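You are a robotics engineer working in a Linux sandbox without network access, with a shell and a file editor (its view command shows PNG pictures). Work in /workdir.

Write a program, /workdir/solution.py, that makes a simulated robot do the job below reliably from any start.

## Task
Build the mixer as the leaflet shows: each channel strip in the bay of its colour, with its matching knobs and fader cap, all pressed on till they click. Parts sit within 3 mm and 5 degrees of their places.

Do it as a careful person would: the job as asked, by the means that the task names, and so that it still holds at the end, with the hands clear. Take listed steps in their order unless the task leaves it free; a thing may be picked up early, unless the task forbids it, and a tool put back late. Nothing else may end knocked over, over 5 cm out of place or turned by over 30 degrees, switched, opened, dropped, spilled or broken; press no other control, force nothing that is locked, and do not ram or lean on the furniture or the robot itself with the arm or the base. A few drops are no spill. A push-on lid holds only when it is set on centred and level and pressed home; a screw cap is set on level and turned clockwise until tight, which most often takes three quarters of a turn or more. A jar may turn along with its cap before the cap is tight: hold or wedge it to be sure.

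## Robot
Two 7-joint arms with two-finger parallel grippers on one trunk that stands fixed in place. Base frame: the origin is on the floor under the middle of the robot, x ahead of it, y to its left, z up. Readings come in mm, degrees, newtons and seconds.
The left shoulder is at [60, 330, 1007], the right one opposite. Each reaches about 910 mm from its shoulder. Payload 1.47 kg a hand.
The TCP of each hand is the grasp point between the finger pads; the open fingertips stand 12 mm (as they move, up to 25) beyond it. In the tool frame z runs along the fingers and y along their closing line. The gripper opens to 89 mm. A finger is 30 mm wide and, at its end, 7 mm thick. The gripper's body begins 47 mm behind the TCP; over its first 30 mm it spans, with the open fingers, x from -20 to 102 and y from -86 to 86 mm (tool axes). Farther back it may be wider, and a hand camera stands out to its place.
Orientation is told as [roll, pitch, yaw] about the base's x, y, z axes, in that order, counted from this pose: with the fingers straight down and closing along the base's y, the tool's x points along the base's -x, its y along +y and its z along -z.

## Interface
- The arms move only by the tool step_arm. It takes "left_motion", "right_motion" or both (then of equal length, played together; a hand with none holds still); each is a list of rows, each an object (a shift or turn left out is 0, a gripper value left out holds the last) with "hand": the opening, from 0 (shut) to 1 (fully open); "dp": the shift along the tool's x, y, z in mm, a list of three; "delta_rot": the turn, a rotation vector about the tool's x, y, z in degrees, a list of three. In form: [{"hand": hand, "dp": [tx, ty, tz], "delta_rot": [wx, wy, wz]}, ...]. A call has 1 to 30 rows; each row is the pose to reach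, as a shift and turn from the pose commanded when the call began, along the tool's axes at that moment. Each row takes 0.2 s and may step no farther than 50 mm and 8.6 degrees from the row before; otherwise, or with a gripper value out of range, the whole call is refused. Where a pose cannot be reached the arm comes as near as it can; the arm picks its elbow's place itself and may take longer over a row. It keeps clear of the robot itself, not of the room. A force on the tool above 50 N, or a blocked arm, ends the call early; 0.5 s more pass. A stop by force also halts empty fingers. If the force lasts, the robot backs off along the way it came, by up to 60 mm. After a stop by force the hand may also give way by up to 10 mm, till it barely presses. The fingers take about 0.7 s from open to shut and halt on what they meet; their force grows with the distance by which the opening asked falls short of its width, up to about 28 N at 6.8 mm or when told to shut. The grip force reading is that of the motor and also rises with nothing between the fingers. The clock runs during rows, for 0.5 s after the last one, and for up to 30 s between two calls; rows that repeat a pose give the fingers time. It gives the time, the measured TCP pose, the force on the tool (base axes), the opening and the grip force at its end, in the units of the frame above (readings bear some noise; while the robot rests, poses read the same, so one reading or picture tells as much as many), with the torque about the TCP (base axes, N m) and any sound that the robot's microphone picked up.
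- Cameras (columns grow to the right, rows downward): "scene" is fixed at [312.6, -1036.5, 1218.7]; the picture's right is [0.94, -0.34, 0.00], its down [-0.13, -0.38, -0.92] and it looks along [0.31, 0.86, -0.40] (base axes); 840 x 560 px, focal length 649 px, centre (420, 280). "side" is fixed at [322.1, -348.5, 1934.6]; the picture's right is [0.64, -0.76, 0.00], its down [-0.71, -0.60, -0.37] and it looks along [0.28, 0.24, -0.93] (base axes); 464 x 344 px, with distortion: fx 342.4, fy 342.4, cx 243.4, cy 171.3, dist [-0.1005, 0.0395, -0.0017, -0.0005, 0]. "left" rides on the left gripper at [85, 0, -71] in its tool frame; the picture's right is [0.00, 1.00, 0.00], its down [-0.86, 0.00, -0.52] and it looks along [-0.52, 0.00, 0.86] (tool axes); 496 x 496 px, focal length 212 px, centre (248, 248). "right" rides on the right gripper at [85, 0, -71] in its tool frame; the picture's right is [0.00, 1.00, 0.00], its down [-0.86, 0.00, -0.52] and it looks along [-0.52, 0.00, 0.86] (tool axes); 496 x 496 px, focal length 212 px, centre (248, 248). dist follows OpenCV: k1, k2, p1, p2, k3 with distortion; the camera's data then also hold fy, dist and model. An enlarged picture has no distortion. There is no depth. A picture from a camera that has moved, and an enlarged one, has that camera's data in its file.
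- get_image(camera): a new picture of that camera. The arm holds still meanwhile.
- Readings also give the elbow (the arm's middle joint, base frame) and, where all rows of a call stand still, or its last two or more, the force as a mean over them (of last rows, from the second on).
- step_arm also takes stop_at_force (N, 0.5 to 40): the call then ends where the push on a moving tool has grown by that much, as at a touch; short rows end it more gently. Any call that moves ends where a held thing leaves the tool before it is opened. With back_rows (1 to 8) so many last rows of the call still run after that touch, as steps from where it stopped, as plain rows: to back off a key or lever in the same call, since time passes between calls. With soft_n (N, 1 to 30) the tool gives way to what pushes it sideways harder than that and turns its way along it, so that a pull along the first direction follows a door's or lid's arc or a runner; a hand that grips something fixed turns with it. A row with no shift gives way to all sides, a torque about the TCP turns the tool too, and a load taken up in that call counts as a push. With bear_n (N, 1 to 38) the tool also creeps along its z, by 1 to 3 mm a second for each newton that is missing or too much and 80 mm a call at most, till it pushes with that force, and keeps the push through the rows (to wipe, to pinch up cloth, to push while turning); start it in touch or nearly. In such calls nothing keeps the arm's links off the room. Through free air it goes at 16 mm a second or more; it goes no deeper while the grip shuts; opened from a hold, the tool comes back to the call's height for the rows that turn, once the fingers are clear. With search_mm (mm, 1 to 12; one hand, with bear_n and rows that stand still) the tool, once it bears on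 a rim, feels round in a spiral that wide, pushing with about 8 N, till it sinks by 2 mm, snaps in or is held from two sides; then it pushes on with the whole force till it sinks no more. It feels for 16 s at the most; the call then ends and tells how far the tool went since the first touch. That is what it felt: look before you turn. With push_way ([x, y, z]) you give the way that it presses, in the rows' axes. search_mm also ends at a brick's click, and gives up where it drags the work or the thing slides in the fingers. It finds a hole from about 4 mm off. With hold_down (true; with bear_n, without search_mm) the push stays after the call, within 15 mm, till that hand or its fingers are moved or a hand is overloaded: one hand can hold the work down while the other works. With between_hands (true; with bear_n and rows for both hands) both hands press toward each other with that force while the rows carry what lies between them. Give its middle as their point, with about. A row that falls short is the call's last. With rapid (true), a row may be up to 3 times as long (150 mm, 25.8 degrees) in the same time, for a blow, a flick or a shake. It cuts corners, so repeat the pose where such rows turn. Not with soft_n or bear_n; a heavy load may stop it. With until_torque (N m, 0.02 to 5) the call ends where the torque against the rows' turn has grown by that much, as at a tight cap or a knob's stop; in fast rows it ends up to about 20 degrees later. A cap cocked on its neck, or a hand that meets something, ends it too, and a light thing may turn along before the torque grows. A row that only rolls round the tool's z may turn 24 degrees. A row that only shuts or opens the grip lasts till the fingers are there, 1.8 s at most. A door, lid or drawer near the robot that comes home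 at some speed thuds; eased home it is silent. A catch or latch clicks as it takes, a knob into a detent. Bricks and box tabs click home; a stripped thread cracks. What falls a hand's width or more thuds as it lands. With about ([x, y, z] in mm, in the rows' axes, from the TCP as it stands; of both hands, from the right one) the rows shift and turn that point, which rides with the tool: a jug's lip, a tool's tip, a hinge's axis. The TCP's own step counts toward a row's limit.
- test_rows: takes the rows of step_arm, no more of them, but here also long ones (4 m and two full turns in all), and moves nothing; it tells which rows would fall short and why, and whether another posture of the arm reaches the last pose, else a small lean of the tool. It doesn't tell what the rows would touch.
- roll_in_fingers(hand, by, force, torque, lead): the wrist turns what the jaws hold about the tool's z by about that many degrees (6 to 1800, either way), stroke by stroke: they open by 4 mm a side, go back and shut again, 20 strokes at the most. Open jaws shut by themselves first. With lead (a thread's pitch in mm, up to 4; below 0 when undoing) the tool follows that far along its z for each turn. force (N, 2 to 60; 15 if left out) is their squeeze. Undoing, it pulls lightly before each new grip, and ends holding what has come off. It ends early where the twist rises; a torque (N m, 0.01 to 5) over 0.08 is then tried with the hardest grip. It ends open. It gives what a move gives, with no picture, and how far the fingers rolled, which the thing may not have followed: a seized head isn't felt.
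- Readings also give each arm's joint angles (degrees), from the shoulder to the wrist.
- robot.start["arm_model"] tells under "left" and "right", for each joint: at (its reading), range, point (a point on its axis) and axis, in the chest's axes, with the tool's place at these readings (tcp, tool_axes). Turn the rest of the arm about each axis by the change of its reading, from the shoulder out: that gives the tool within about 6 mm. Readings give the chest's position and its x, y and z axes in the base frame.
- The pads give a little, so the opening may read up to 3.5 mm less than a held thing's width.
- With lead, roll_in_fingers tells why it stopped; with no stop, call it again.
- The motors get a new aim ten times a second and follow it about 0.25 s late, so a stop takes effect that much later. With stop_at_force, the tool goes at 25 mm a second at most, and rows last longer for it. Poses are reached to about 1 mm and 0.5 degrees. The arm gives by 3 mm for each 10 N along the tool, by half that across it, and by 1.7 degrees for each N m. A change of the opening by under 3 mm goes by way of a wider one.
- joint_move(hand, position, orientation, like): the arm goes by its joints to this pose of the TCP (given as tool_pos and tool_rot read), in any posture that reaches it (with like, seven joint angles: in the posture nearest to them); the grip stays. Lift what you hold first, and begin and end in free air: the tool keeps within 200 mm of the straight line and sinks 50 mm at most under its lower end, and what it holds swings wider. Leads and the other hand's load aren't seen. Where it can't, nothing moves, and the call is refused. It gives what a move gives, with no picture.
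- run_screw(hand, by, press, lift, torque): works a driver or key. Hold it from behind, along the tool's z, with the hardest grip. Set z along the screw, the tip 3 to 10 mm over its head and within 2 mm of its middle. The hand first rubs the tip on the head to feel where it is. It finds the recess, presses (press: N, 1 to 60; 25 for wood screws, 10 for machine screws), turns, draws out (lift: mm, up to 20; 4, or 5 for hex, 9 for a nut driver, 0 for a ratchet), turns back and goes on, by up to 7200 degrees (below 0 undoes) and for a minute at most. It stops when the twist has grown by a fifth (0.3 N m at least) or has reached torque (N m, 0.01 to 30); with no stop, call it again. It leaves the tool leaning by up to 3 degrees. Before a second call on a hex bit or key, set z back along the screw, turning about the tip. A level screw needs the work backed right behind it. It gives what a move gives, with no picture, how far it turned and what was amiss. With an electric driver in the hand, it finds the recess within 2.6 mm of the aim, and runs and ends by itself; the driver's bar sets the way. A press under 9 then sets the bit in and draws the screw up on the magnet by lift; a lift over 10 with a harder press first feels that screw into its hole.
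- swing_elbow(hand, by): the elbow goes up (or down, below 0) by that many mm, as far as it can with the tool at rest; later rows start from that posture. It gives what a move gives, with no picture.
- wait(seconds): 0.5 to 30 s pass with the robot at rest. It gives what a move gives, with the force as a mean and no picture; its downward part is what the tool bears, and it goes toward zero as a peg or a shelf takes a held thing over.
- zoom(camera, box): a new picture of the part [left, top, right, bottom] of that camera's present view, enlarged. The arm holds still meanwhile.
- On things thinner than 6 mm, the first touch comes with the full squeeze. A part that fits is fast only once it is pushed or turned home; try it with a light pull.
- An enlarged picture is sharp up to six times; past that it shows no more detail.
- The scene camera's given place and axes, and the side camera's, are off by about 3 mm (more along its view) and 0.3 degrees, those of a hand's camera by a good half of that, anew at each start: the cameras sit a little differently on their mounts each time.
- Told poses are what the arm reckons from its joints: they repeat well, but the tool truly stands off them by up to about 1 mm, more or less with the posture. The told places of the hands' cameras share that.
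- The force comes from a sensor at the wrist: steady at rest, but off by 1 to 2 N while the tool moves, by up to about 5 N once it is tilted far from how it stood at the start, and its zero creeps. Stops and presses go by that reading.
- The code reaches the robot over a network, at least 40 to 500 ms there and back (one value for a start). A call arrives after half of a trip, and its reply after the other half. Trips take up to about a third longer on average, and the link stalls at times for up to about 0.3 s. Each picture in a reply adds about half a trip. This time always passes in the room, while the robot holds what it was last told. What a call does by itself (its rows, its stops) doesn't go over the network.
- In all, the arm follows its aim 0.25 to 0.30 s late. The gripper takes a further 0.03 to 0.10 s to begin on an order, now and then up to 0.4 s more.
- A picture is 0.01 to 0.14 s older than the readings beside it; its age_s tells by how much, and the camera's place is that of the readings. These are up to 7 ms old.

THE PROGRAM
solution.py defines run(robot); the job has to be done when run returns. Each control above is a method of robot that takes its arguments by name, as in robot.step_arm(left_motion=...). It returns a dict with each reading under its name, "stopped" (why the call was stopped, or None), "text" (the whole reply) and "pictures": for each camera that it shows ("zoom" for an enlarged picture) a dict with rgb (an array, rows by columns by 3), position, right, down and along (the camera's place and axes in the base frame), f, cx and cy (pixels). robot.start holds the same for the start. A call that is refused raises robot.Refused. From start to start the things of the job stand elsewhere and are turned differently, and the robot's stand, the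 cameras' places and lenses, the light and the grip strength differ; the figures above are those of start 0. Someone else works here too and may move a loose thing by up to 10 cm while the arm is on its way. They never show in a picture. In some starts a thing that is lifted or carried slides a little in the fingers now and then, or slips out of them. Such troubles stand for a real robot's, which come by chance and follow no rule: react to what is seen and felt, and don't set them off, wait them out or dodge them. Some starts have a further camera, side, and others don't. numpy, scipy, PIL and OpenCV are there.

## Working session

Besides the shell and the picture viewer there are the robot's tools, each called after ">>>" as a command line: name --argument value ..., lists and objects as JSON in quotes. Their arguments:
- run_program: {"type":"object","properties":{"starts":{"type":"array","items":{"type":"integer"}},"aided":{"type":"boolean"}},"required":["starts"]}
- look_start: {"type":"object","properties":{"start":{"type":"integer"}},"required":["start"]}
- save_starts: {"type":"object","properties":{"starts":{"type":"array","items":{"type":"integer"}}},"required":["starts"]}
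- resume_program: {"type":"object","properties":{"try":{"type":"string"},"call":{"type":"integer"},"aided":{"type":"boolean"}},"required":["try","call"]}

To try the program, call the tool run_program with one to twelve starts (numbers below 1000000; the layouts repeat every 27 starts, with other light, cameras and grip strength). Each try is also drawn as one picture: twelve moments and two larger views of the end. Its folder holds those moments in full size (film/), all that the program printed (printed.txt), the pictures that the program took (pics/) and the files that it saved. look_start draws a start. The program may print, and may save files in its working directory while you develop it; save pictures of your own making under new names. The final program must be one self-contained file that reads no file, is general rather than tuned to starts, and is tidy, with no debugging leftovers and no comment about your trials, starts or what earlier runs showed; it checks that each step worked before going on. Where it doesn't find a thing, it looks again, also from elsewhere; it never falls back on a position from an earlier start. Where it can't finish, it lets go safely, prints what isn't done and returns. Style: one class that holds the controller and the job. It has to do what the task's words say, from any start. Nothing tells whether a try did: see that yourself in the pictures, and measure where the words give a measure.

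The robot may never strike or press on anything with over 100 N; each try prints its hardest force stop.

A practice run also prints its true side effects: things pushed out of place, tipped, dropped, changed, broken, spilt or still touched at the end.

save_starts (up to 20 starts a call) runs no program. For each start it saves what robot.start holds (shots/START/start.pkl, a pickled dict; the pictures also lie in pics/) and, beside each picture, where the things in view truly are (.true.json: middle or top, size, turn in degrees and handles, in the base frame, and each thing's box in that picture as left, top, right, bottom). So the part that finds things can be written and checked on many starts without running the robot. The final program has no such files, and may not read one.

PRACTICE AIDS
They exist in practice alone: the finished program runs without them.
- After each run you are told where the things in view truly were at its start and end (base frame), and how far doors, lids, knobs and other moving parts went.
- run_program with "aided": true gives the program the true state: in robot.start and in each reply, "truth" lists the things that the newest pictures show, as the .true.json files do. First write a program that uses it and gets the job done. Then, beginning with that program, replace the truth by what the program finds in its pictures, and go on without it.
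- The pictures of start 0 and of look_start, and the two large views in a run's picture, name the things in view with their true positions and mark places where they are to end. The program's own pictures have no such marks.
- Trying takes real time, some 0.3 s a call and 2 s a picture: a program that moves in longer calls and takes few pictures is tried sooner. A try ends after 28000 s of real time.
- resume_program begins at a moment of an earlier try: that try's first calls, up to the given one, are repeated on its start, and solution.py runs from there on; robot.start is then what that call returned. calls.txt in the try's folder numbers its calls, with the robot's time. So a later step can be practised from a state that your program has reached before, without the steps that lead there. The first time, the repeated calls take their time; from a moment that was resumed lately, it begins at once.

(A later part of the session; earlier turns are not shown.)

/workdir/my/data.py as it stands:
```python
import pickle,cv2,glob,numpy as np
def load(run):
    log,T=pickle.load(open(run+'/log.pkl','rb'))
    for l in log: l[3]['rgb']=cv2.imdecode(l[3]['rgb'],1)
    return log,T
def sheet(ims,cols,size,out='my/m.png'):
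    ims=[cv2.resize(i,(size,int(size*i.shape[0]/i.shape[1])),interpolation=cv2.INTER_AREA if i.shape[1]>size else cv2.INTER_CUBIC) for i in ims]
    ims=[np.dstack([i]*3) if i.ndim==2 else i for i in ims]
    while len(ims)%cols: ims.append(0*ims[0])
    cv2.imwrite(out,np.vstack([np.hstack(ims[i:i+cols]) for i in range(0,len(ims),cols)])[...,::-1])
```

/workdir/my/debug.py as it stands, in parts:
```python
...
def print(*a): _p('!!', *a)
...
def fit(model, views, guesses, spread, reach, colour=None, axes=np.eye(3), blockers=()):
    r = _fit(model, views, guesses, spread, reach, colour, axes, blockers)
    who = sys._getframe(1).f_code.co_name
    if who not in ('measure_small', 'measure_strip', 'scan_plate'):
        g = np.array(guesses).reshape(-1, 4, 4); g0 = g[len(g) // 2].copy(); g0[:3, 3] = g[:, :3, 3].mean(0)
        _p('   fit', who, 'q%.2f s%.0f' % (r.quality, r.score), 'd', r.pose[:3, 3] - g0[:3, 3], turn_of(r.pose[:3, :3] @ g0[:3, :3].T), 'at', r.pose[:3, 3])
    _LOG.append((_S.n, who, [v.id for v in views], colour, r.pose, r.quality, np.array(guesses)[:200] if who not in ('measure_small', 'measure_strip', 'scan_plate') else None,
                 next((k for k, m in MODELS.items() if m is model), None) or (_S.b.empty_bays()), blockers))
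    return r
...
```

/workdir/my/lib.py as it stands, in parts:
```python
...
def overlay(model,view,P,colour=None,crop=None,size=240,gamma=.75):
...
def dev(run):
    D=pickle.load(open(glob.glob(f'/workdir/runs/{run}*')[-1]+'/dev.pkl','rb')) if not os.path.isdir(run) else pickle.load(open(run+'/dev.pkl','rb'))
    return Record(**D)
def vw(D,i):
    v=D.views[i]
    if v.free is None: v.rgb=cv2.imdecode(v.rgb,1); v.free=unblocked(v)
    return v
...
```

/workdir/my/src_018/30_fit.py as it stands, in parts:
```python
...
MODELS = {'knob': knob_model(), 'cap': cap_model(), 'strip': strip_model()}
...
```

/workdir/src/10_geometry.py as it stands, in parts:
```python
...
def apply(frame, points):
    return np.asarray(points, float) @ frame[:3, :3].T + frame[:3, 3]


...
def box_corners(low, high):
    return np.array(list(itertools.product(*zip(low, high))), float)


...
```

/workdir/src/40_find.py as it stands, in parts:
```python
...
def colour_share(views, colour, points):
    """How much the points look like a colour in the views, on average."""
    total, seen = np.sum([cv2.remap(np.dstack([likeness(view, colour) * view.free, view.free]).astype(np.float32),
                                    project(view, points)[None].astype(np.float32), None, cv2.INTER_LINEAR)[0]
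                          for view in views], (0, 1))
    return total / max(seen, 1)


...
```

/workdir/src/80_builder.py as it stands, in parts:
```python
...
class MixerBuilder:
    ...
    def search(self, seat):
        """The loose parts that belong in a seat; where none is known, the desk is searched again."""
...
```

```bash
cd /workdir && cat > my/mounts.py <<'E'
import re,sys,glob,os
for d in sorted(glob.glob(f'/workdir/runs/{sys.argv[1]}*')):
    f=d+'/log.txt' if os.path.exists(d+'/log.txt') else d+'/printed.txt'; out=[]; cur=None
    for l in open(f):
        m=re.match(r'\[(\d+)\] PLAN (.*?) t \S+ (\w+) .*-> SEAT (\S+ \S+)',l)
        if m: cur=[m[2],f'{m[1]} {m[3][0]} {m[4]}:']; out.append(cur); continue
        if 'PLAN' in l: cur=None
        if cur is None: continue
        h=re.search(r'heard: ([a-z, ]*)',l)
        if h: cur[1]+=' <'+h[1].strip().replace('snap','S').replace('pop','P').replace(', ','')+'>'
        m=re.search(r'move press err \[\s*(\S+)\s+(\S+)\s+(\S+)\s*\]',l)
        if m: cur[1]+=' %s'%m[3]
        if 'spiral' in l or 'since the first' in l or 'since th' in l: cur[1]+=' srch'
    print(os.path.basename(d)); seen=set()
    for n,t in out:
        if re.search(sys.argv[2],n) and (len(sys.argv)<4 or n not in seen) : print('  ',n.replace(' fader',''),t[:90])
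        seen.add(n)
E
python my/mounts.py 018 "red rear|cap" 1 | paste -sd' ' | sed 's/ 018/\n018/g; s/    / |/g'; echo; python my/mounts.py 021_start3[2-5] "red rear|cap" 1 | paste -sd' ' | sed 's/ 021/\n021/g; s/    / |/g'
```

```text
018_start270 |red rear knob 370 r h15 t45: <S> 4.9 |red cap 642 r h0 t30: 8.4 <SP> 17.7 |yellow cap 662 r h-0 t30: 9.3 <SP> 18.7 |green cap 682 r h-0 t30: 9.7 <S> 19.1 |blue cap 702 r h-0 t30: 16.2 <S> srch |white cap 721 r h-0 t30: 10.3 <SP> 19.8
018_start271 |red rear knob 386 r h15 t45: <S> 5.2 |red cap 609 r h-0 t30: 9.6 <S> 19.2 |yellow cap 631 r h-0 t30: 9. <SP> 18.4 |green cap 651 r h0 t30: 16.4 <S> srch |blue cap 672 r h-0 t30: 9.9 16.9 1.5 10. -0.1 8.1 |white cap 744 r h90 t30: 5.8 15. 5.9 14.9 4.5 13.4
018_start275 |red rear knob 334 r h30 t45: <S> 7.2 |red cap 605 r h0 t45: 12.6 <SP> 22. |yellow cap 632 r h90 t30: 9.8 <SP> 19.5 |green cap 653 r h90 t30: 9.1 <S> 19. |blue cap 673 r h-0 t30: 8.4 <SP> 18.2 |white cap 693 r h-0 t30: 18.2 <S> srch
018_start277 |red rear knob 807 l h-15 t45: <S> 7.4 |red cap 1074 r h0 t38: |yellow cap 1279 r h0 t30:
018_start289 |red rear knob 552 l h-15 t45: <S> 5.9
018_start293 |red rear knob 458 l h-15 t45: <S> 7.9 |red cap 759 r h0 t38: 14.8 <S> srch |yellow cap 780 r h-0 t45: 20.5 <S> srch |green cap 802 r h0 t52: 10.5 <S> 20.2 |white cap 884 r h0 t30: <S> 10.6

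021_start326 |red rear knob 321 r h15 t38: <S> 6.4 |red cap 613 r h90 t52: 8.7 <SP> 10.9 20.9 13.8 23.4 |yellow cap 662 r h0 t30: 8.1 10.1 <S> |green cap 687 r h-0 t30: 7.7 <S> |blue cap 707 r h-0 t30: 7.4 7.3 17.1 |white cap 997 r h-0 t30: <S> 8.
021_start327 |red rear knob 292 r h30 t45: <SP> 8.2 8.8 20.4 16.6 28.5 |red cap 4676 r h33 t30: 0.4 0. -0.6 |yellow cap 5197 r h33 t30: |green cap 5235 r h33 t30: |blue cap 5274 r h33 t30: <S> 7.1 |white cap 5293 r h33 t30: 0.7 -0.2 -0.
021_start328 |red rear knob 339 r h30 t45: <SP> 5.2 8.3 20.1 13.6 25.6 |red cap 583 r h0 t30: <S> 7.9 |yellow cap 603 r h-0 t30: 7.9 <S> |green cap 623 r h0 t38: 6.2 <S> 10. |blue cap 646 r h-0 t38: 8.9 <S> 10. |white cap 670 r h-0 t30: 8.7 <S> 10.1
021_start332 |red rear knob 343 r h30 t45: <SP> 8. 9.9 21.7 |yellow cap 1578 r h0 t30: 7.2 <S> |green cap 1600 r h0 t30: 7.5 11.8 <S> 22.2 |blue cap 1628 r h-0 t30: 8. 11.8 <S> |white cap 1650 r h-0 t30: 8.3 <S> 12.9
021_start333 |red rear knob 309 r h0 t45: <SP> 5.7 8.6 20.4 9.2 21.3 |red cap 1208 r h20 t30: <S> 7.8 |yellow cap 1228 r h20 t30: 8.7 9.6 <S> 19.3 |green cap 1256 r h20 t30: 7.7 <S> |blue cap 1274 r h20 t30: 8.4 8.4 16.5 |white cap 1545 r h20 t30: 9.8 10. 19.1 <S>
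021_start336 |red rear knob 279 r h15 t38: <SP> 6.6 10.9 23.2 |red cap 532 r h0 t30: <S> 8.1 |yellow cap 551 r h90 t30: 8.4 <S> |green cap 572 r h0 t30: 6.9 11.6 20.7 11.6 20.7 |blue cap 647 r h-0 t30: 14.7 srch <S> |white cap 669 r h-0 t30: 9.2 12.9 20.5 12.7 20.4
021_start338 |red rear knob 279 r h-0 t45: <SP> 6.8 9.4 21. 8.6 20.2 |red cap 3728 l h11 t30: 0. -0.4 -0.2 |yellow cap 4156 r h12 t30: 16.9 <SP> srch 11.2 21.7 11.2 21.5 |green cap 5219 r h11 t30: 16. <S> srch |blue cap 5241 r h12 t30: 16.6 <S> srch |white cap 5261 r h11 t30:
021_start350 |red rear knob 1027 l h-15 t38: <S> 3.2
```

```bash
cd /workdir && cat > my/show.sh <<'E'
#!/bin/sh
# show.sh RUN_start from to [width] [grep -v pattern]
awk -F'[][]' -v a=$2 -v b=$3 '$2>=a && $2<=b' /workdir/runs/$1/log.txt | sed 's/step_arm stopped in row [0-9]* //; s/move //; s/  */ /g' | grep -vE "${5:-zzzz}" | cut -c1-${4:-150}
E
sh my/show.sh 021_start336 625 646 150 "measure_held|put_on"; echo; sh my/show.sh 021_start333 363 400 170 "measure_held|put_on"; echo; sh my/show.sh 021_start350 345 470 130 "measure_held|put_on"; tail -3 runs/021_start350/log.txt | cut -c1-150; tail -3 runs/021_start307/log.txt | cut -c1-150; tail -5 runs/021_start350/printed.txt runs/021_start307/printed.txt | cut -c1-200
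```

```text
[625] inspect green [701.4 -97.9 54.8] q 0.86 cap [701.5 -98.2 55.2] [ 0.7 0.3 -1.1]
[625] PLAN green fader cap t 1122.7 left [701.5 -98.2 55.2] h-1 t38 open 26 sw 0 -> SEAT h-0 t38 cost 2.0
[632] fit pick_up q0.83 s20 d [-0.6 -2.5 0. ] [ 0.3 -0. 0.3] at [ 700.8 -100.7 55.2]
[640] fit sight q0.78 s52 d [-1. -2.7 0.1] [ 0. -0.1 -0. ] at [ 732.7 -100.8 41. ]
[644] (left hand): TOUCH | F [-0.4, -0.1, 1.4] w 14.0
[644] press err [ 0.9 -0.4 12.4] F [-0.4, -0.1, 1.4]
[645] (left hand): it sank and bears again, or is held from two sides; the commanded pose is now the measured one | the left tool went since the first

[363] !! red rear knob: the part does not click home
[370] inspect red [798. 34. 54.] q 0.81 knob [799. 34.8 53.6] [-0.1 0.4 1.7]
[370] PLAN red rear knob t 584.2 left [799. 34.8 53.6] h2 t45 open 28 sw 0 -> SEAT h0 t45 cost 2.0
[374] fit pick_up q0.83 s24 d [-0.3 -0.1 -0. ] [-0.8 0.1 0.7] at [798.6 34.7 53.5]
[381] lower err [ -4.3 -17.1 2.8] F [-1.7, -13.7, 1.5]
[381] !! red rear knob: something is in the way
[382] joint_stopped (left hand): the held thing left the tool; the commanded pose is now the measured one | F [1.0, -1.1, 0.1] w 0.0
[382] !! While getting the left hand clear: the part is not in the fingers as it should be
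[390] inspect red [702.4 135.1 12.5] q 0.31 None
[399] PLAN red rear knob t 626.5 right [ 620.1 -169.1 8.3] h15 t30 open 28 sw 0 -> [ 592.9 -122.2 0. ] cost 7.2

[350] step_arm | heard: snap F [-2.8, 1.5, 6.6] w 17.7
[350] press err [ 0.9 -0.8 6.3] F [-2.8, 1.5, 6.6]
[351] PLAN red rear knob t 529.7 right [611. -67.3 8.2] h82 t30 open 28 sw 0 -> [599. -11.8 0. ] cost 7.0
[359] fit pick_up q0.41 s1 d [ 2.6 3.9 -0. ] [-0.4 0.2 -0.6] at [613.6 -63.4 8.2]
[359] !! red rear knob: the part is no longer where it was
[366] inspect red [611. -67.3 8.2] q 0.28 None
[381] inspect red [ 609.1 -235.9 14. ] q 0.29 None
[387] inspect red [609.2 -79.4 14. ] q 0.30 None
[393] inspect red [638.4 25. 14. ] q 0.00 None
[399] inspect red [797.3 17. 54.5] q 0.39 None
[405] inspect yellow [ 536.5 -321.2 14. ] q 0.23 None
[411] inspect yellow [ 582.2 -218.9 14. ] q 0.32 None
[417] inspect yellow [638.3 -14. 14. ] q 0.00 None
[423] inspect yellow [ 575.3 -196.2 14. ] q 0.27 None
[429] inspect yellow [ 546.7 -409. 14. ] q 0.29 None
[435] inspect green [ 662. -544.8 14. ] q 0.21 None
[441] inspect green [ 748.7 -303.2 14. ] q 0.29 None
[447] inspect green [ 678.7 -168.2 54.5] q 0.33 None
[453] inspect green [639.2 -51.8 14. ] q 0.00 None
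[459] inspect green [ 706.5 -208.1 14. ] q 0.29 None
[465] inspect blue [ 624.3 -359.3 14. ] q 0.29 None
[1830] inspect white [ 457.4 -198.5   14. ] q 0.30 None
[1836] inspect white [506.5  56.4  14. ] q 0.36 None
[1842] inspect white [ 664.2 -232.7   14. ] q 0.26 None
[1837]    fit measure_held q0.59 s12 d [-0.8 -0.5  0.3] [-0.  -0.2  0.7] at [810.1 -45.3  87. ]
[1837]    fit measure_held q0.60 s10 d [-2.8 -0.4  1.1] [  0.4 -18.2   0.2] at [809.5 -45.2  86.3]
[1837]    fit sight q0.20 s-17 d [ 3.2  3.8 -1. ] [ 0.   0.  -0.5] at [748.8 -43.5  38.6]tail: option used in invalid context -- 5
```

```bash
cd /workdir && grep -h survey runs/021_*/log.txt | sed 's/array//g; s/  */ /g' | cut -c1-130; sh my/show.sh 021_start350 0 200 110 "measure_held|put_on|survey" | head -32; for s in 307 350; do tail -n 3 runs/021_start$s/printed.txt | cut -c1-200; ls runs/021_start$s; done; free -g | head -2
```

```text
[40] survey [('left', 758.6, ([ 0. , -0.9, 2.1])), ('right', 759.1, ([ 2.4, -0.3, -0. ]))]
[42] survey [('left', 760.7, ([ 1.4, -0.2, 2.8])), ('right', 762.7, ([0.9, 1. , 0.4]))]
[41] survey [('left', 760.5, ([0.5, 0.3, 1.3])), ('right', 761.3, ([ 0.2, -0.1, -2.4]))]
[40] survey [('left', 759.8, ([ 1.8, -0.3, 0.8])), ('right', 760.9, ([-0.5, 0.1, -0.7]))]
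[40] survey [('left', 759.5, ([-1.8, 1.8, -0.8])), ('right', 761.3, ([ 0.3, -0.3, 4.5]))]
[40] survey [('left', 754.9, ([ 2.2, -1.2, 2.3])), ('right', 762.1, ([-0.5, 1.4, -1.4]))]
[42] survey [('left', 757.3, ([1.1, 1.5, 3.3])), ('right', 761.3, ([-1.6, -1.5, -0.6]))]
[40] survey [('left', 762.3, ([-1.1, 1. , -1.5])), ('right', 759.8, ([ 1.1, -1.9, 4.6]))]
[40] survey [('left', 761.1, ([-1.3, -0.8, 1.9])), ('right', 762.2, ([ 1.3, -2.8, -2.3]))]
[40] survey [('left', 760.2, ([ 1.6, 1. , -0.3])), ('right', 759.1, ([-0.6, 0.8, 2.7]))]
[40] survey [('left', 760.8, ([ 0.2, 0. , -2.8])), ('right', 761.1, ([-0.9, 0.6, 1.3]))]
[40] survey [('left', 761.3, ([-0.8, 0.5, 0. ])), ('right', 797.2, ([-0.5, 1.6, 0.1]))]
[40] fit find_frame q0.59 s23 d [-16.4 -4.9 0.9] [ 0.1 0.2 -82.3] at [731. -50.5 41.4]
[46] inspect red [618.6 205.7 24. ] q 0.73 strip [619.7 205.8 24.8] [ 0.3 0.2 -6.3]
[52] inspect yellow [703.6 427.9 24. ] q 0.70 strip [705. 429.5 23.6] [-6. 5.9 37.2]
[58] inspect green [611.2 140.8 24. ] q 0.70 strip [613.1 143.1 24.3] [-0.1 0.2 -6.2]
[64] inspect blue [634.5 331.2 24. ] q 0.72 strip [633.4 331.2 24.8] [ 0.4 0.2 -6.2]
[70] inspect white [627.1 266.7 24. ] q 0.71 strip [626.6 268.5 24.4] [ 0. 0.1 -6.2]
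[76] inspect red [553.6 -35.9 14. ] q 0.85 cap [551.3 -42.5 6.7] [ 0.1 -0.3 -120.5]
[82] inspect red [688.8 179.6 14. ] q 0.31 None
[88] inspect red [611.6 -63.2 14. ] q 0.88 knob [611. -67.3 8.2] [ -0. 0.1 111.9]
[96] inspect red [ 617.5 -263. 14. ] q 0.30 None
[102] inspect red [ 900.1 -112.9 14. ] q 0.42 None
[110] inspect yellow [868. 494.4 14. ] q 0.38 None
[118] inspect yellow [ 548.1 -450.3 14. ] q 0.38 None
[124] inspect yellow [ 560.9 -429.2 14. ] q 0.31 None
[130] inspect yellow [ 551.4 -352.7 14. ] q 0.33 None
[136] inspect yellow [854.2 -44.7 14. ] q 0.00 None
[142] inspect green [ 899.7 -145.4 14. ] q 0.46 None
[148] inspect green [682.9 117.5 14. ] q 0.41 None
[155] inspect green [ 656.7 -589. 14. ] q 0.26 None
[161] inspect green [ 661.2 -558.8 14. ] q 0.21 None
[167] inspect green [ 726.7 -231.8 14. ] q 0.27 None
[175] inspect blue [703.5 304.4 14. ] q 0.33 None
[183] inspect blue [ 544.4 -158.1 14. ] q 0.41 None
[189] inspect blue [ 629.6 -378.7 14. ] q 0.30 None
[195] inspect blue [ 702.4 -494.3 14. ] q 0.19 None
calls.txt
film
film.png
log.txt
pics
printed.txt
solution.py
calls.txt
film
film.png
log.txt
pics
printed.txt
solution.py
               total        used        free      shared  buff/cache   available
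Mem:               3           0           3           0           0           3
```

```bash
cd /workdir && sh my/show.sh 021_start332 40 200 110 "measure_held|put_on|survey|fit|TOUCH|press" | grep -E "None|PLAN" | head -20; sh my/show.sh 021_start332 415 445 130 "measure_held|put_on";  sh my/show.sh 021_start332 540 600 130 "measure_held|put_on"; sh my/show.sh 021_start332 1235 1330 150 "measure_held|put_on|None"; sh my/show.sh 021_start328 583 622 130
```

```text
[156] inspect white [ 625.4 -563.9 14. ] q 0.56 None
[170] inspect white [615.6 716.9 14. ] q 0.13 None
[176] inspect white [899.8 263.8 14. ] q 0.33 None
[176] PLAN green strip t 332.9 left [630.7 136.3 24.4] h4 t30 open 53 sw 0 -> [633.8 92.4 0. ] cost 6.0
[198] PLAN green strip t 379.7 right [634.1 91.6 22.6] h86 t35 open 53 sw 0 -> SEAT h0 t30 cost 0.2
[416] (right hand): TOUCH | heard: snap F [-0.2, 0.9, 0.6] w 15.2
[416] press err [ 0.2 -0.4 6.6] F [-0.2, 0.9, 0.6]
[418] PLAN blue rear knob t 838.1 right [ 685.5 -201.9 8.6] h112 t45 open 28 sw 0 -> SEAT h-15 t45 cost 3.9
[424] fit pick_up q0.22 s-10 d [ 3.2 3.3 -0. ] [-0. -0. -0.] at [ 688.8 -198.6 8.6]
[424] !! blue rear knob: the part is no longer where it was
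[431] inspect blue [ 685.5 -201.9 8.6] q 0.13 None
[544] fit pick_up q0.75 s13 d [ 0.3 0.2 -0.2] [ 0.2 -0.7 -0.2] at [ 583.5 -490.6 7.4]
[554] (right hand): TOUCH | F [-0.6, 0.5, 1.7] w 14.9
[554] lower err [ 0.9 -0.1 17.1] F [-0.6, 0.5, 1.7]
[554] !! red front knob: the spot is not free
[558] (right hand): TOUCH | F [-0.6, 0.3, 0.6] w 14.9
[558] lower err [ 0.7 -0.3 11.1] F [-0.6, 0.3, 0.6]
[558] !! While getting the right hand clear: the spot is not free
[562] (right hand): TOUCH | F [-0.3, 0.4, 0.7] w 14.9
[562] lower err [0.4 0.1 3.4] F [-0.3, 0.4, 0.7]
[570] inspect red [ 662.1 -543.4 8.5] q 0.83 knob [ 661.8 -547.2 8.9] [ 0.2 -0.2 26. ]
[570] PLAN red front knob t 1131.6 right [ 661.8 -547.2 8.9] h41 t45 open 28 sw 0 -> SEAT h15 t45 cost 1.4
[574] fit pick_up q0.83 s24 d [ 0.1 -0. 0.2] [ 0.1 -0.1 -0.1] at [ 661.8 -547.2 9.1]
[584] fit sight q0.87 s48 d [ 0.1 -0.2 -0.1] [-0.1 0. -0. ] at [781. -49.1 41.4]
[588] (right hand): TOUCH | heard: snap F [-0.5, 0.4, 0.7] w 15.2
[588] press err [0.4 0.5 6.6] F [-0.5, 0.4, 0.7]
[590] PLAN yellow front knob t 1173.7 right [ 804.8 -485.4 8.7] h22 t30 open 28 sw 0 -> [ 732.2 -447.3 8. ] cost 6.8
[596] fit pick_up q0.92 s34 d [0. 0. 0.1] [ 0.1 -0.1 0.2] at [ 804.8 -485.3 8.7]
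[1266] !! red fader cap: the place is out of the left arm's reach
[1299] !! red fader cap: the place is out of the right arm's reach
[583] PLAN red fader cap t 1078.5 right [ 556.8 -420. 15. ] h-72 t30 open 26 sw 0 -> SEAT h0 t30 cost 0.2
[588] fit pick_up q0.76 s17 d [-0.2 0.2 0.1] [-0.3 -0. -0.1] at [ 556.6 -419.8 15.2]
[597] fit measure_held q0.73 s12 d [-2.3 -1.2 -0.4] [ 0. -0.1 0.7] at [696.3 39.8 83.7]
[597] fit measure_held q0.86 s16 d [-6.7 -0.9 -6. ] [ -0.3 -11.1 0.6] at [692.9 40.1 76.4]
[597] fit sight q0.84 s65 d [ 0.5 -0.5 0. ] [-0. -0. -0.3] at [731.1 -1.3 41.6]
[599] put_on err [ 0.3 -0.3 -0.3] F [0.3, 0.0, -0.1]
[600] put_on err [ 0.2 -0. -0. ] F [0.2, 0.4, 0.2]
[601] (right hand): TOUCH | heard: snap F [-0.1, 0.0, 0.9] w 14.0
[601] press err [0.8 0.7 7.9] F [-0.1, 0.0, 0.9]
[603] PLAN yellow fader cap t 1114.3 right [591.3 -72.6 7.3] h65 t30 open 26 sw 0 -> SEAT h-0 t30 cost 0.0
[607] fit pick_up q0.75 s16 d [0.3 0.5 0.2] [-0.1 0.1 0.1] at [591.6 -72.1 7.5]
[617] fit measure_held q0.78 s13 d [ 0.5 -1.2 -0.4] [-0. -0. -0.5] at [699.8 -2.2 83.7]
[617] fit measure_held q0.76 s13 d [-0.5 -0.9 1.4] [ 0.6 -20. 0. ] at [699.8 -1.9 83.8]
[617] fit sight q0.87 s80 d [-0.2 0.3 -0.2] [-0. -0. 0.2] at [730.9 -1.1 41.4]
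[619] put_on err [0.1 0.1 0.1] F [0.1, 0.2, -0.1]
[620] put_on err [0.1 0.1 0. ] F [0.3, 0.1, 0.1]
[621] (right hand): TOUCH | F [-0.1, 0.1, 0.6] w 14.0
[621] press err [-0. 0.2 7.9] F [-0.1, 0.1, 0.6]
[622] step_arm | heard: snap F [0.0, 0.2, -0.2] w 26.4
```

```bash
cd /workdir/my && python - <<'E'
from lib import *
D=dev('021_start328'); ims=[]
for v in D.views:
    if v.n>=595 and v.f>400 and np.linalg.norm(v.tool[:2,3]-[700,20])<130: ims.append(cv2.resize((255*(vw(D,v.id).rgb/255.)**.75).astype(np.uint8),(400,400))); print(v.n)
cv2.imwrite('o.png',np.hstack(ims[:3])[...,::-1])
E
```

```text
597
617
636
660
```

View /workdir/my/o.png

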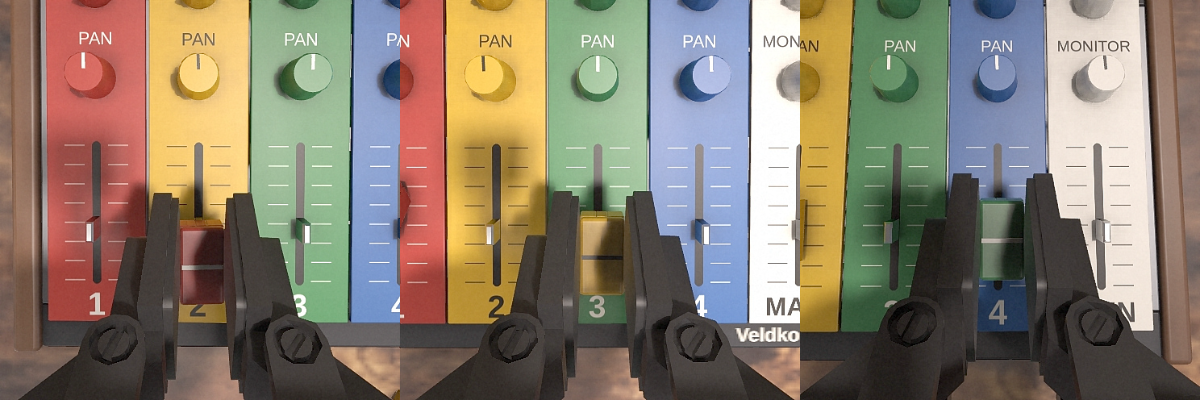

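```bash
cd /workdir && ls runs/021_start328/film | tail -4; ls runs/021_start328/pics | tail -3; cd my && python - <<'E'
from lib import *
from PIL import Image
im=Image.open('/workdir/runs/021_start328/film.png'); print(im.size)
w,h=im.size; im.crop((0,int(h*0.55),w,h)).save('o.png')
E
```

```text
08_801s.png
09_937s.png
10_1156s.png
11_1298s.png
734_zoom.png
744_zoom.json
744_zoom.png
(1280, 1000)
```

View /workdir/my/o.png

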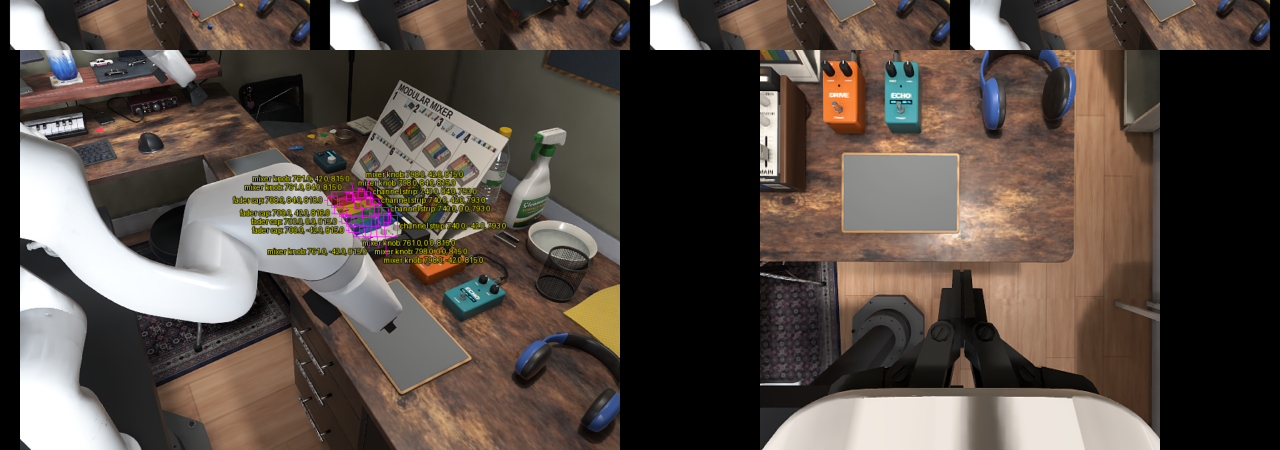

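```bash
cd /workdir && sh my/show.sh 021_start326 707 800 140 "put_on"; sh my/show.sh 021_start333 1274 1330 140 "put_on"; cd my; python - <<'E'
from lib import *
ims=[]
for r,a,b in(('021_start326',715,746),('021_start333',1283,1315),('021_start336',584,608)):
    D=dev(r); V=[v for v in D.views if a<=v.n<=b][-3:]; print([v.n for v in V])
    ims.append(np.hstack([cv2.resize((255*(vw(D,v.id).rgb/255.)**.75).astype(np.uint8),(330,330)) for v in V]))
cv2.imwrite('o.png',np.vstack(ims)[...,::-1])
E
```

```text
[707] PLAN blue fader cap t 1154.2 right [605.5 -17.3 6.9] h114 t30 open 26 sw 0 -> SEAT h-0 t30 cost 1.4
[712] fit pick_up q0.68 s13 d [-0.1 0.1 0.2] [ 0.1 -0.5 0.1] at [605.4 -17.2 7. ]
[722] fit measure_held q0.51 s4 d [-2.6 1.7 -0.9] [ 0.1 -0.1 0.4] at [ 696.4 -181.3 81.8]
[722] fit measure_held q0.70 s10 d [-6.9 1.2 -6.2] [ 0.7 -10.5 0.8] at [ 693.1 -181.8 74.8]
[722] fit sight q0.78 s41 d [ 0.2 -0. -0. ] [ 0. -0. -0.] at [731.5 -98.9 41.2]
[726] (right hand): TOUCH | F [-1.1, -1.8, 2.7] w 14.4
[726] press err [1.1 1.3 7.4] F [-1.1, -1.8, 2.7]
[731] press err [1.5 0.1 7.3] F [-2.0, -3.3, 10.0]
[735] (right hand): TOUCH | F [-2.2, -2.6, 4.1] w 0.0
[735] press err [ 1.2 0.4 17.1] F [-2.2, -2.6, 4.1]
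[736] !! blue fader cap: the part does not click home
[743] inspect blue [ 699.4 -140.9 55.2] q 0.35 None
[760] inspect blue [789. 369.8 14. ] q 0.51 None
[768] inspect blue [ 865.1 -150.2 14. ] q 0.00 None
[774] inspect blue [ 796.8 -598. 14. ] q 0.38 None
[786] inspect blue [ 693.3 -127.5 50.3] q 0.59 cap [ 692.6 -126.5 46. ] [-51.3 83.7 143.9]
[786] PLAN blue fader cap t 1281.6 right [ 692.6 -126.5 46. ] h-75 t25 open 25 sw 0 -> [ 597.4 -115.5 0. ] cost 19.6
[790] fit pick_up q0.58 s5 d [ 0.2 -2.2 -0.1] [-0. 0. -0.3] at [ 692.8 -128.7 45.9]
[792] (right hand): TOUCH | F [0.4, -0.5, 1.8] w 24.7
[792] lower err [ 2. -0.4 11. ] F [0.4, -0.5, 1.8]
[792] !! blue fader cap: the fingers met something
[799] inspect blue [ 692.8 -128.7 45.9] q 0.56 cap [ 692.5 -126.3 45.9] [-57. 83.5 138.4]
[799] PLAN blue fader cap t 1302.5 left [ 692.5 -126.3 45.9] h-74 t32 open 25 sw 0 -> [564.1 -78.3 0. ] cost 20.1
[1274] PLAN blue fader cap t 2017.6 right [581.8 -52.7 6.2] h94 t30 open 26 sw 0 -> SEAT h20 t30 cost 0.8
[1278] fit pick_up q0.69 s14 d [ 0.3 0.7 -0.1] [-0. 0.1 0.2] at [582.1 -52. 6.1]
[1287] fit measure_held q0.67 s7 d [-2.3 -0.7 -1.1] [ 0. -0.1 0.3] at [704.7 -94.1 81.9]
[1287] fit measure_held q0.78 s12 d [-6.1 -2.1 -5.6] [ 3.8 -9.5 -0.2] at [701.7 -95.2 75.7]
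[1287] fit sight q0.81 s43 d [-0.1 -0. -0.2] [0. 0. 0.] at [708.8 -4. 41. ]
[1291] (right hand): TOUCH | F [0.1, 3.3, 0.0] w 14.0
[1291] press err [0.9 0.8 8.4] F [0.1, 3.3, 0.0]
[1296] press err [1.2 0.8 8.4] F [-2.4, 2.9, 7.3]
[1300] press err [ 2.5 1.4 16.5] F [-4.1, 1.6, 15.9]
[1301] !! blue fader cap: the part does not click home
[1308] inspect blue [693. -54.4 54.9] q 0.39 None
[1325] inspect red [798.7 131.6 14. ] q 0.47 None
[1325] !! blue fader cap: the place is out of the left arm's reach
[740, 743, 746]
[1308, 1311, 1314]
[586, 604, 607]
```

View /workdir/my/o.png

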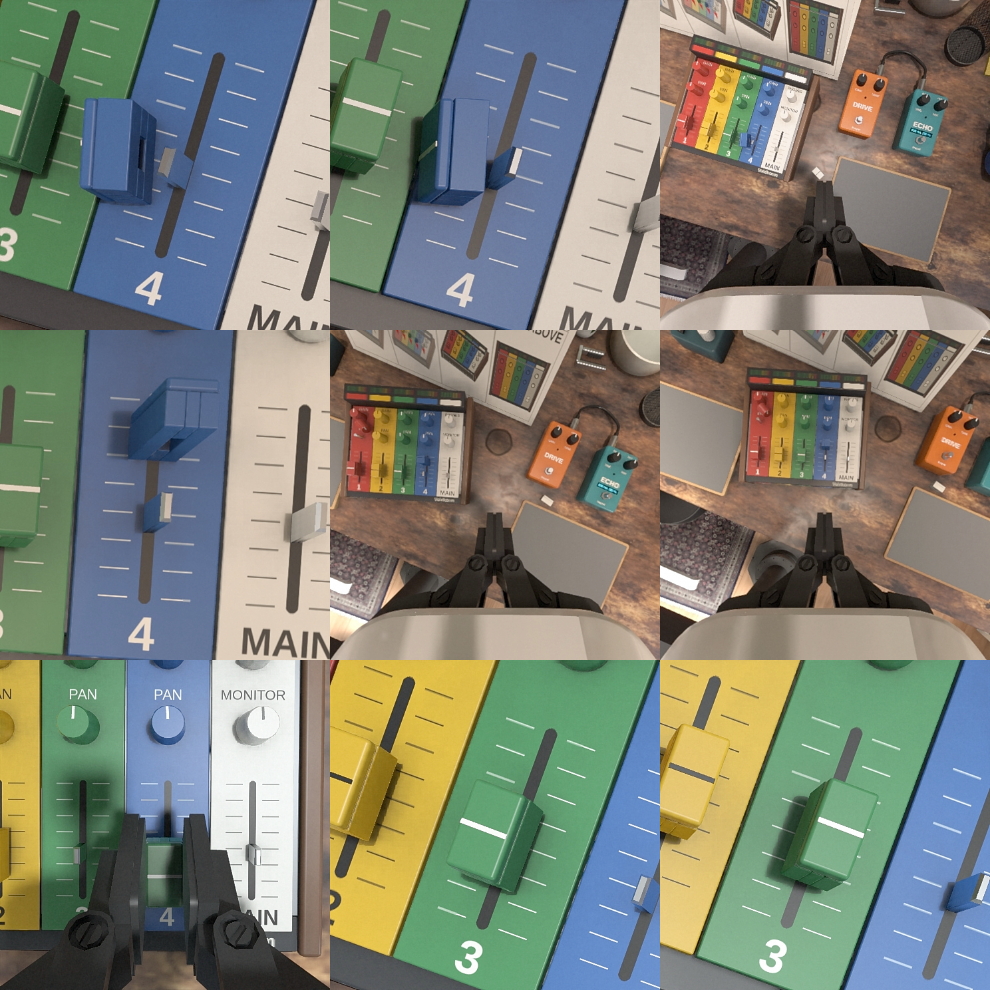

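```bash
cd /workdir && cat > my/held.py <<'E'
import re,sys,glob,os
import numpy as np
for d in sorted(sum([glob.glob(f'/workdir/runs/{a}*') for a in sys.argv[1:]],[])):
    f=d+'/log.txt' if os.path.exists(d+'/log.txt') else d+'/printed.txt'; L=open(f).read().split('\n'); name=''
    for i,l in enumerate(L):
        m=re.match(r'\[(\d+)\] PLAN (.*?) t ',l)
        if m: name=m[2]
        if 'measure_held' in l and 'measure_held' in L[i+1] and 'strip' not in name:
            g=[re.search(r'q(\S+) s(\S+) d \[(.*?)\] \[(.*?)\]',x) for x in L[i:i+2]]
            q=[float(x[1]) for x in g]; s=[float(x[2]) for x in g]; nxt=' '.join(L[i+3:i+10]).split('PLAN')[0]
            p=re.search(r'press err \[\s*\S+\s+\S+\s+([\d.-]+)',nxt)
            if p and (s[1]-s[0]>=3 or float(p[1])>11.5) and int(l[1:l.index(']')])<1100: print(d[-12:].replace('_start',':'),l[:l.index(']')+1],name.replace('fader ',''),q,s,re.sub(' +',' ',g[0][3]),'|',re.sub(' +',' ',g[1][3]),'p',g[1][4].split()[1],'-> h',round(float(p[1])-7,1),''.join(re.findall('heard: (\w)',nxt)), 'srch' if 'since' in nxt else '')
E
python my/held.py 018_start27[015] 018_start293 021_start32[68] 021_start33[26] 021_start303
```

```text
018:270 [714] blue cap [0.62, 0.66] [6.0, 8.0] -0.9 0.1 -1.2 | -3.8 0. -3.8 p -14.2 -> h 9.2 s srch
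018:271 [624] red cap [0.64, 0.74] [8.0, 11.0] 1.2 1.3 0.3 | -3.6 0.8 -6.5 p -9.2 -> h 2.6 s 
018:271 [665] green cap [0.59, 0.71] [7.0, 11.0] -1.6 1.2 0.  | -5.9 0.8 -5.2 p -10.5 -> h 9.4 s srch
018:271 [684] blue cap [0.6, 0.73] [7.0, 11.0] -1.5 1. -0.7 | -5.8 0.7 -6.3 p -11.4 -> h 2.9  
018:271 [694] blue cap [0.59, 0.68] [6.0, 9.0] 1.2 0.7 0.1 | -0.2 0.7 10.5 p -7. -> h -5.5  
018:271 [737] blue cap [0.8, 0.8] [9.0, 9.0] -0.6 0. 2.9 | -1.8 0. 4.9 p -21.3 -> h 13.4 sp srch
018:271 [758] white cap [0.55, 0.63] [5.0, 8.0] -0.1 0.3 -2.4 | -0.1 2.4 1.8 p -0.1 -> h -1.2  
018:271 [768] white cap [0.53, 0.61] [5.0, 8.0] -0.1 -0.1 0.  | 0. 2.7 6.  p -0.4 -> h -1.1  
018:271 [778] white cap [0.5, 0.59] [4.0, 7.0] -0.1 -0. -1.  | -0.1 0.4 7.4 p 0. -> h -2.5  
018:275 [473] red front knob [0.56, 0.61] [7.0, 10.0]  0.9 0.3 -0.3 |  0.2 -0.8 1.1 p -10.5 -> h -0.5 s 
018:275 [625] red cap [0.75, 0.65] [10.0, 8.0] 0. 1.1 2.8 | -1.4 0.9 -3.4 p -24.4 -> h 5.6 s 
018:275 [686] blue cap [0.6, 0.71] [7.0, 11.0] -0.4 1.3 -0.9 | -5. 1. -7.5 p -11.1 -> h 1.4 s 
018:275 [706] white cap [0.5, 0.61] [4.0, 5.0] 0.5 0.6 1.2 | -0.2 -0. 4.6 p -18.2 -> h 11.2 s srch
018:293 [614] red front knob [0.65, 0.69] [12.0, 16.0]  1.3 -0.7 -1.  | -0.1 -1.5 2.  p -15.7 -> h -1.4 s 
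018:293 [773] red cap [0.55, 0.64] [5.0, 7.0] -0.6 -1.6 -2.8 | -3. -0.7 -2.6 p -10.6 -> h 7.8 s srch
018:293 [795] yellow cap [0.57, 0.57] [4.0, 4.0]  0.6 -1.8 3.5 | -0.7 -0. 6.  p -21.4 -> h 13.5 s srch
018:293 [898] white cap [0.57, 0.68] [6.0, 10.0]  0.8 -1.1 1.5 | -3.2 -0.8 -4.4 p -11.9 -> h 3.6 s 
021:326 [628] red cap [0.77, 0.84] [14.0, 17.0] -0.5 1.4 1.1 | -0.5 0.3 1.9 p 0.3 -> h 1.7 s 
021:326 [701] green cap [0.67, 0.75] [9.0, 12.0] -2.3 1.3 -0.7 | -6.9 1.1 -6.6 p -10.4 -> h 0.7 s 
021:326 [722] blue cap [0.51, 0.7] [4.0, 10.0] -2.6 1.7 -0.9 | -6.9 1.2 -6.2 p -10.5 -> h 0.4  
021:328 [597] red cap [0.73, 0.86] [12.0, 16.0] -2.3 -1.2 -0.4 | -6.7 -0.9 -6.  p -11.1 -> h 0.9 s 
021:328 [660] blue cap [0.57, 0.67] [6.0, 9.0] -0.1 -0.7 -0.2 | -1.3 -0.8 3.  p -16.7 -> h 1.9 s 
021:332 [390] yellow rear knob [0.67, 0.71] [13.0, 16.0] -2.5 0.7 -1.  | -4. 0.7 -1.5 p -21.2 -> h -1.9 s 
021:336 [640] green cap [0.83, 0.82] [11.0, 13.0] -0.9 -0. -3.4 | -2.4 0. -3.5 p -19.4 -> h 5.4 s srch
021:336 [662] blue cap [0.67, 0.67] [8.0, 7.0]  0.8 0.1 -1.  | -0.5 0. -0.9 p -22.2 -> h 7.7 s srch/workdir/my/held.py:12: SyntaxWarning: invalid escape sequence '\w'
  if p and (s[1]-s[0]>=3 or float(p[1])>11.5) and int(l[1:l.index(']')])<1100: print(d[-12:].replace('_start',':'),l[:l.index(']')+1],name.replace('fader ',''),q,s,re.sub(' +',' ',g[0][3]),'|',re.sub(' +',' ',g[1][3]),'p',g[1][4].split()[1],'-> h',round(float(p[1])-7,1),''.join(re.findall('heard: (\w)',nxt)), 'srch' if 'since' in nxt else '')
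```

```bash
cd /workdir && grep -nE "inspect (white|red).*(knob|cap)|PLAN red fader|inspect white.* q 0.[5-9]" runs/021_start332/log.txt | sed 's/  */ /g' | cut -d: -f2- | cut -c1-140 | head -24; sh my/show.sh 021_start332 1205 1266 130; cd my; python - <<'E'
from lib import *
D=dev('021_start332'); ims=[]
for n in (156,):
    F=[f for f in D.fits if f[0]==n]; f=max(F[-8:],key=lambda f:f[5]); V=[vw(D,i) for i in f[2]]
    ims+=[overlay(MODELS[f[7]],v,f[4],f[3],None,300) for v in V]; print(f[7],f[5],f[4][:3,3],colour_share(V,'white',apply(f[4],box_corners((-3,)*3,(3,)*3))))
V=[v for v in D.views if 540<=v.n<=571]; ims+=[cv2.resize((255*(vw(D,v.id).rgb/255.)**.75).astype(np.uint8),(300,300)) for v in V[1:3]]
cv2.imwrite('o.png',np.hstack(ims)[...,::-1])
E
```

```text
[70] inspect white [692.5 266.5 24. ] q 0.75 strip [692.8 266.4 24.1] [ 0. 0.1 -3.1]
[78] inspect red [ 583.4 -488.8 14. ] q 0.86 knob [ 583.2 -490.8 7.5] [-89.6 22.3 108. ]
[84] inspect red [ 766.5 -509. 14. ] q 0.75 cap [ 767.4 -509.5 11.1] [ 4.6 -22.8 70.5]
[90] inspect red [ 678.1 -585.8 14. ] q 0.82 knob [ 677.6 -593.3 8.4] [ 0.3 -0.2 -3.6]
[150] inspect white [ 716.7 -540.2 14. ] q 0.58 cap [ 717. -541.8 6.6] [ 2. -1.6 -41.5]
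[156] inspect white [ 625.4 -563.9 14. ] q 0.56 None
[162] inspect white [ 767.8 -385.2 14. ] q 0.61 knob [ 768.1 -385.3 16.5] [-1.7 -1.8 -8.7]
[570] inspect red [ 662.1 -543.4 8.5] q 0.83 knob [ 661.8 -547.2 8.9] [ 0.2 -0.2 26. ]
[830] inspect white [ 626.7 -565.4 14. ] q 0.52 None
[918] inspect white [ 626.5 -564.2 14. ] q 0.53 None
[1093] PLAN red fader cap t 2086.4 right [ 767.4 -509.5 11.1] h-19 t23 open 36 sw 0 -> [ 735.5 -455.7 8. ] cost 6.8
[1138] inspect white [ 686.3 -521.7 14. ] q 0.53 None
[1144] inspect white [ 707.2 -526.9 14. ] q 0.57 None
[1515] inspect white [ 625.1 -565.9 14. ] q 0.60 None
[1578] PLAN red fader cap t 3022.2 None
[2157] PLAN red fader cap t 4225.5 None
[1209] inspect red [906.3 135.8 14. ] q 0.14 None
[1217] inspect red [ 736. -457.7 14. ] q 0.48 None
[1223] inspect white [ 589.5 -438.7 14. ] q 0.20 None
[1229] inspect white [939.1 -73.5 14. ] q 0.30 None
[1235] inspect white [ 755.1 -476.7 14. ] q 0.25 None
[1241] inspect white [ 789.1 -139.4 54.5] q 0.27 None
[1247] inspect white [ 929. -160.4 14. ] q 0.39 None
[1266] !! red fader cap: the place is out of the left arm's reach
knob 0.5643561865950197 [ 624.62 -567.75    9.01] 0.27474627
```

View /workdir/my/o.png

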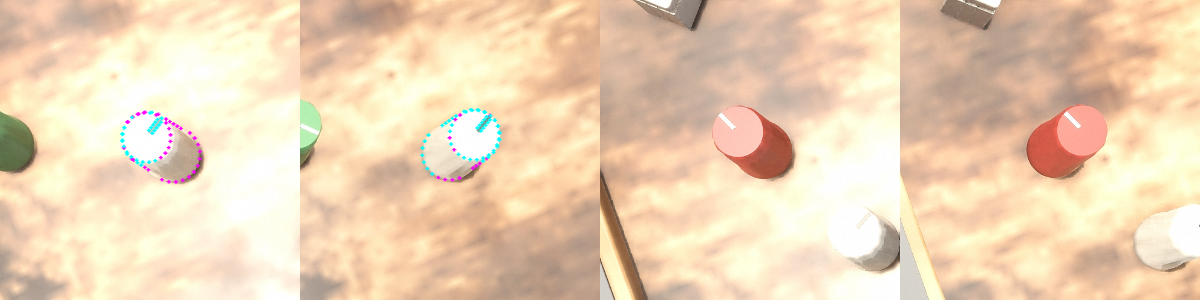

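```bash
cd /workdir/my; cat > t15.py <<'E'
from lib import *
ims=[]; rows=[]
for r in ('021_start332','021_start326','021_start303','018_start277','021_start333'):
    D=dev(r); G={}
    for f in D.fits:
        if f[1]=='measure_small': G.setdefault(f[0],[]).append(f)
    for n,F in list(G.items())[:48]:
        # best by re-scoring the final fits
        V=[vw(D,i) for i in F[0][2]]; col=F[0][3]
        C=[F[k] for k in (2,4,6,7)] if len(F)==8 else F
        R=[fit(MODELS[f[7]],V,f[4],[.5,.5,.5,1,1,1],.9,col) for f in C]; k=int(np.argmax([x.score for x in R])); f=C[k]
        p=fit(MODELS[f[7]],V,f[4],[.5,.5,.5,1,1,1],.9,None); rows.append((r,n,col,f[7],R[k].quality,p.quality,p.score,f[4],V))
        for v in V: pass
    rows=[x if 0.42<x[4]<0.66 or (x[5]>0.5 and x[4]<.66) else x[:8]+(None,) for x in rows]; del D
print('good', np.percentile([x[5] for x in rows if x[4]>=.66],[0,5,50]), 'bad', np.percentile([x[5] for x in rows if x[4]<=.42],[50,95,100]))
M=[x for x in rows if x[8]]
for x in sorted(M,key=lambda x:-x[5])[:40]:
    im=overlay(MODELS[x[3]],x[8][0],x[7],x[2],22,150); cv2.putText(im,'%s %.2f/%.2f'%(str(x[2])[:2],x[4],x[5]),(2,14),0,.5,(0,0,0),3); cv2.putText(im,'%s %.2f/%.2f'%(str(x[2])[:2],x[4],x[5]),(2,14),0,.5,(255,255,0),1); ims.append(im)
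while len(ims)%8: ims.append(0*ims[0])
cv2.imwrite('o.png',np.vstack([np.hstack(ims[i:i+8]) for i in range(0,len(ims),8)])[...,::-1]); print(len(M))
E
timeout 500 python t15.py
```

```text
good [0.67 0.74 0.89] bad [0.34 0.44 0.48]
27
```

View /workdir/my/o.png

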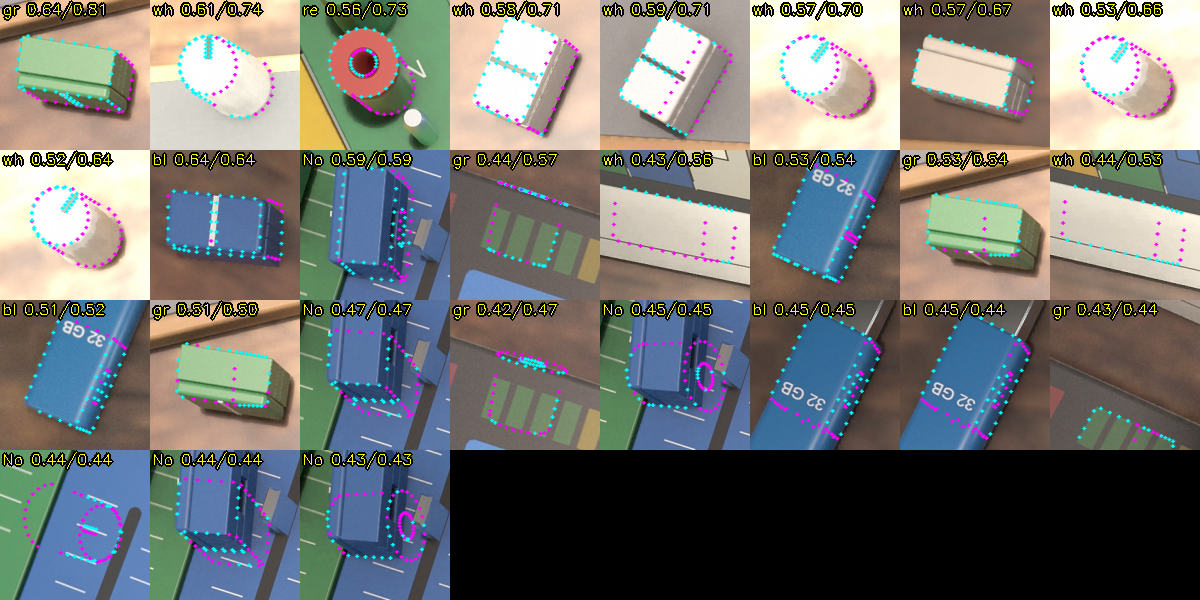

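```bash
cd /workdir && f(){ sh my/show.sh 021_start$1 $2 $3 ${4:-112} "fit |put_on|press err|TOUCH|heard|lower err|inspect.*None" | sed 's/the part is not in the fingers as it should be/NOTHELD/; s/ open [0-9]* sw/ sw/; s/ t [0-9.]* / /'; }; f 307 170 420 | head -36; echo; f 303 385 2543 | grep -E "!!|None" | sed 's/^\[[0-9]*\] //' | grep -v NOTHELD | cut -c1-70 | uniq -c | head -50
```

```text
[179] !! STRESS drop green strip [32.1 17.2 42. ]
[179] !! green strip: NOTHELD
[187] inspect green [773.8 -41.9 63. ] q 0.67 strip [761.7 -32.8 57.8] [0.3 0.3 1.5]
[187] PLAN green strip right [761.7 -32.8 57.8] h1 t30 sw 0 -> SEAT h-0 t30 cost 0.0
[210] PLAN yellow strip left [610.6 498.9 20.5] h42 t26 sw 0 -> SEAT h-0 t30 cost 0.0
[225] !! STRESS drop yellow strip [-5.5 49.5 42. ]
[225] !! yellow strip: NOTHELD
[233] inspect yellow [723.8 -0.3 63. ] q 0.76 strip [725.9 -9. 56.3] [22.1 6.1 -1.3]
[233] PLAN yellow strip right [725.9 -9. 56.3] h-4 t22 sw 0 -> SEAT h-0 t30 cost 0.0
[256] PLAN red strip left [629. 230.5 24.3] h-2 t30 sw 0 -> SEAT h-0 t30 cost 1.4
[272] !! STRESS drop red strip [-14.8 90. 42. ]
[272] !! red strip: NOTHELD
[280] inspect red [723. 40.4 63. ] q 0.78 strip [720.8 34.8 55.9] [ 5.3 4.2 -1.8]
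[280] PLAN red strip right [720.8 34.8 55.9] h-2 t26 sw 0 -> SEAT h-0 t30 cost 0.2
[310] PLAN white strip left [631.3 293.5 23.9] h-2 t45 sw 0 -> SEAT h-0 t45 cost 2.7
[327] !! STRESS drop white strip [ 20.8 -90. 42. ]
[327] !! white strip: NOTHELD

      1 !! STRESS drop blue rear knob [ 70.4 -83.5 48. ]
      1 !! STRESS drop white rear knob [ 65.9 -84. 48. ]
      1 !! STRESS drop red front knob [47.4 34.2 48. ]
      1 PLAN blue front knob None
     10 !! white front knob: the fingers met something
      1 PLAN blue front knob None
      5 !! white front knob: the fingers met something
      1 !! STRESS drop white front knob [ 10.8 -90. 48. ]
      1 !! STRESS drop green fader cap [-32. 0. 48.]
      1 !! STRESS drop white fader cap [-28.1 -37.4 48. ]
      1 !! white fader cap: the spot is not free
      1 !! white fader cap: the part is no longer where it was
      1 !! white fader cap: the spot is not free
      2 !! While getting the right hand clear: the spot is not free
      1 !! Not done: blue front knob, white fader cap.
```

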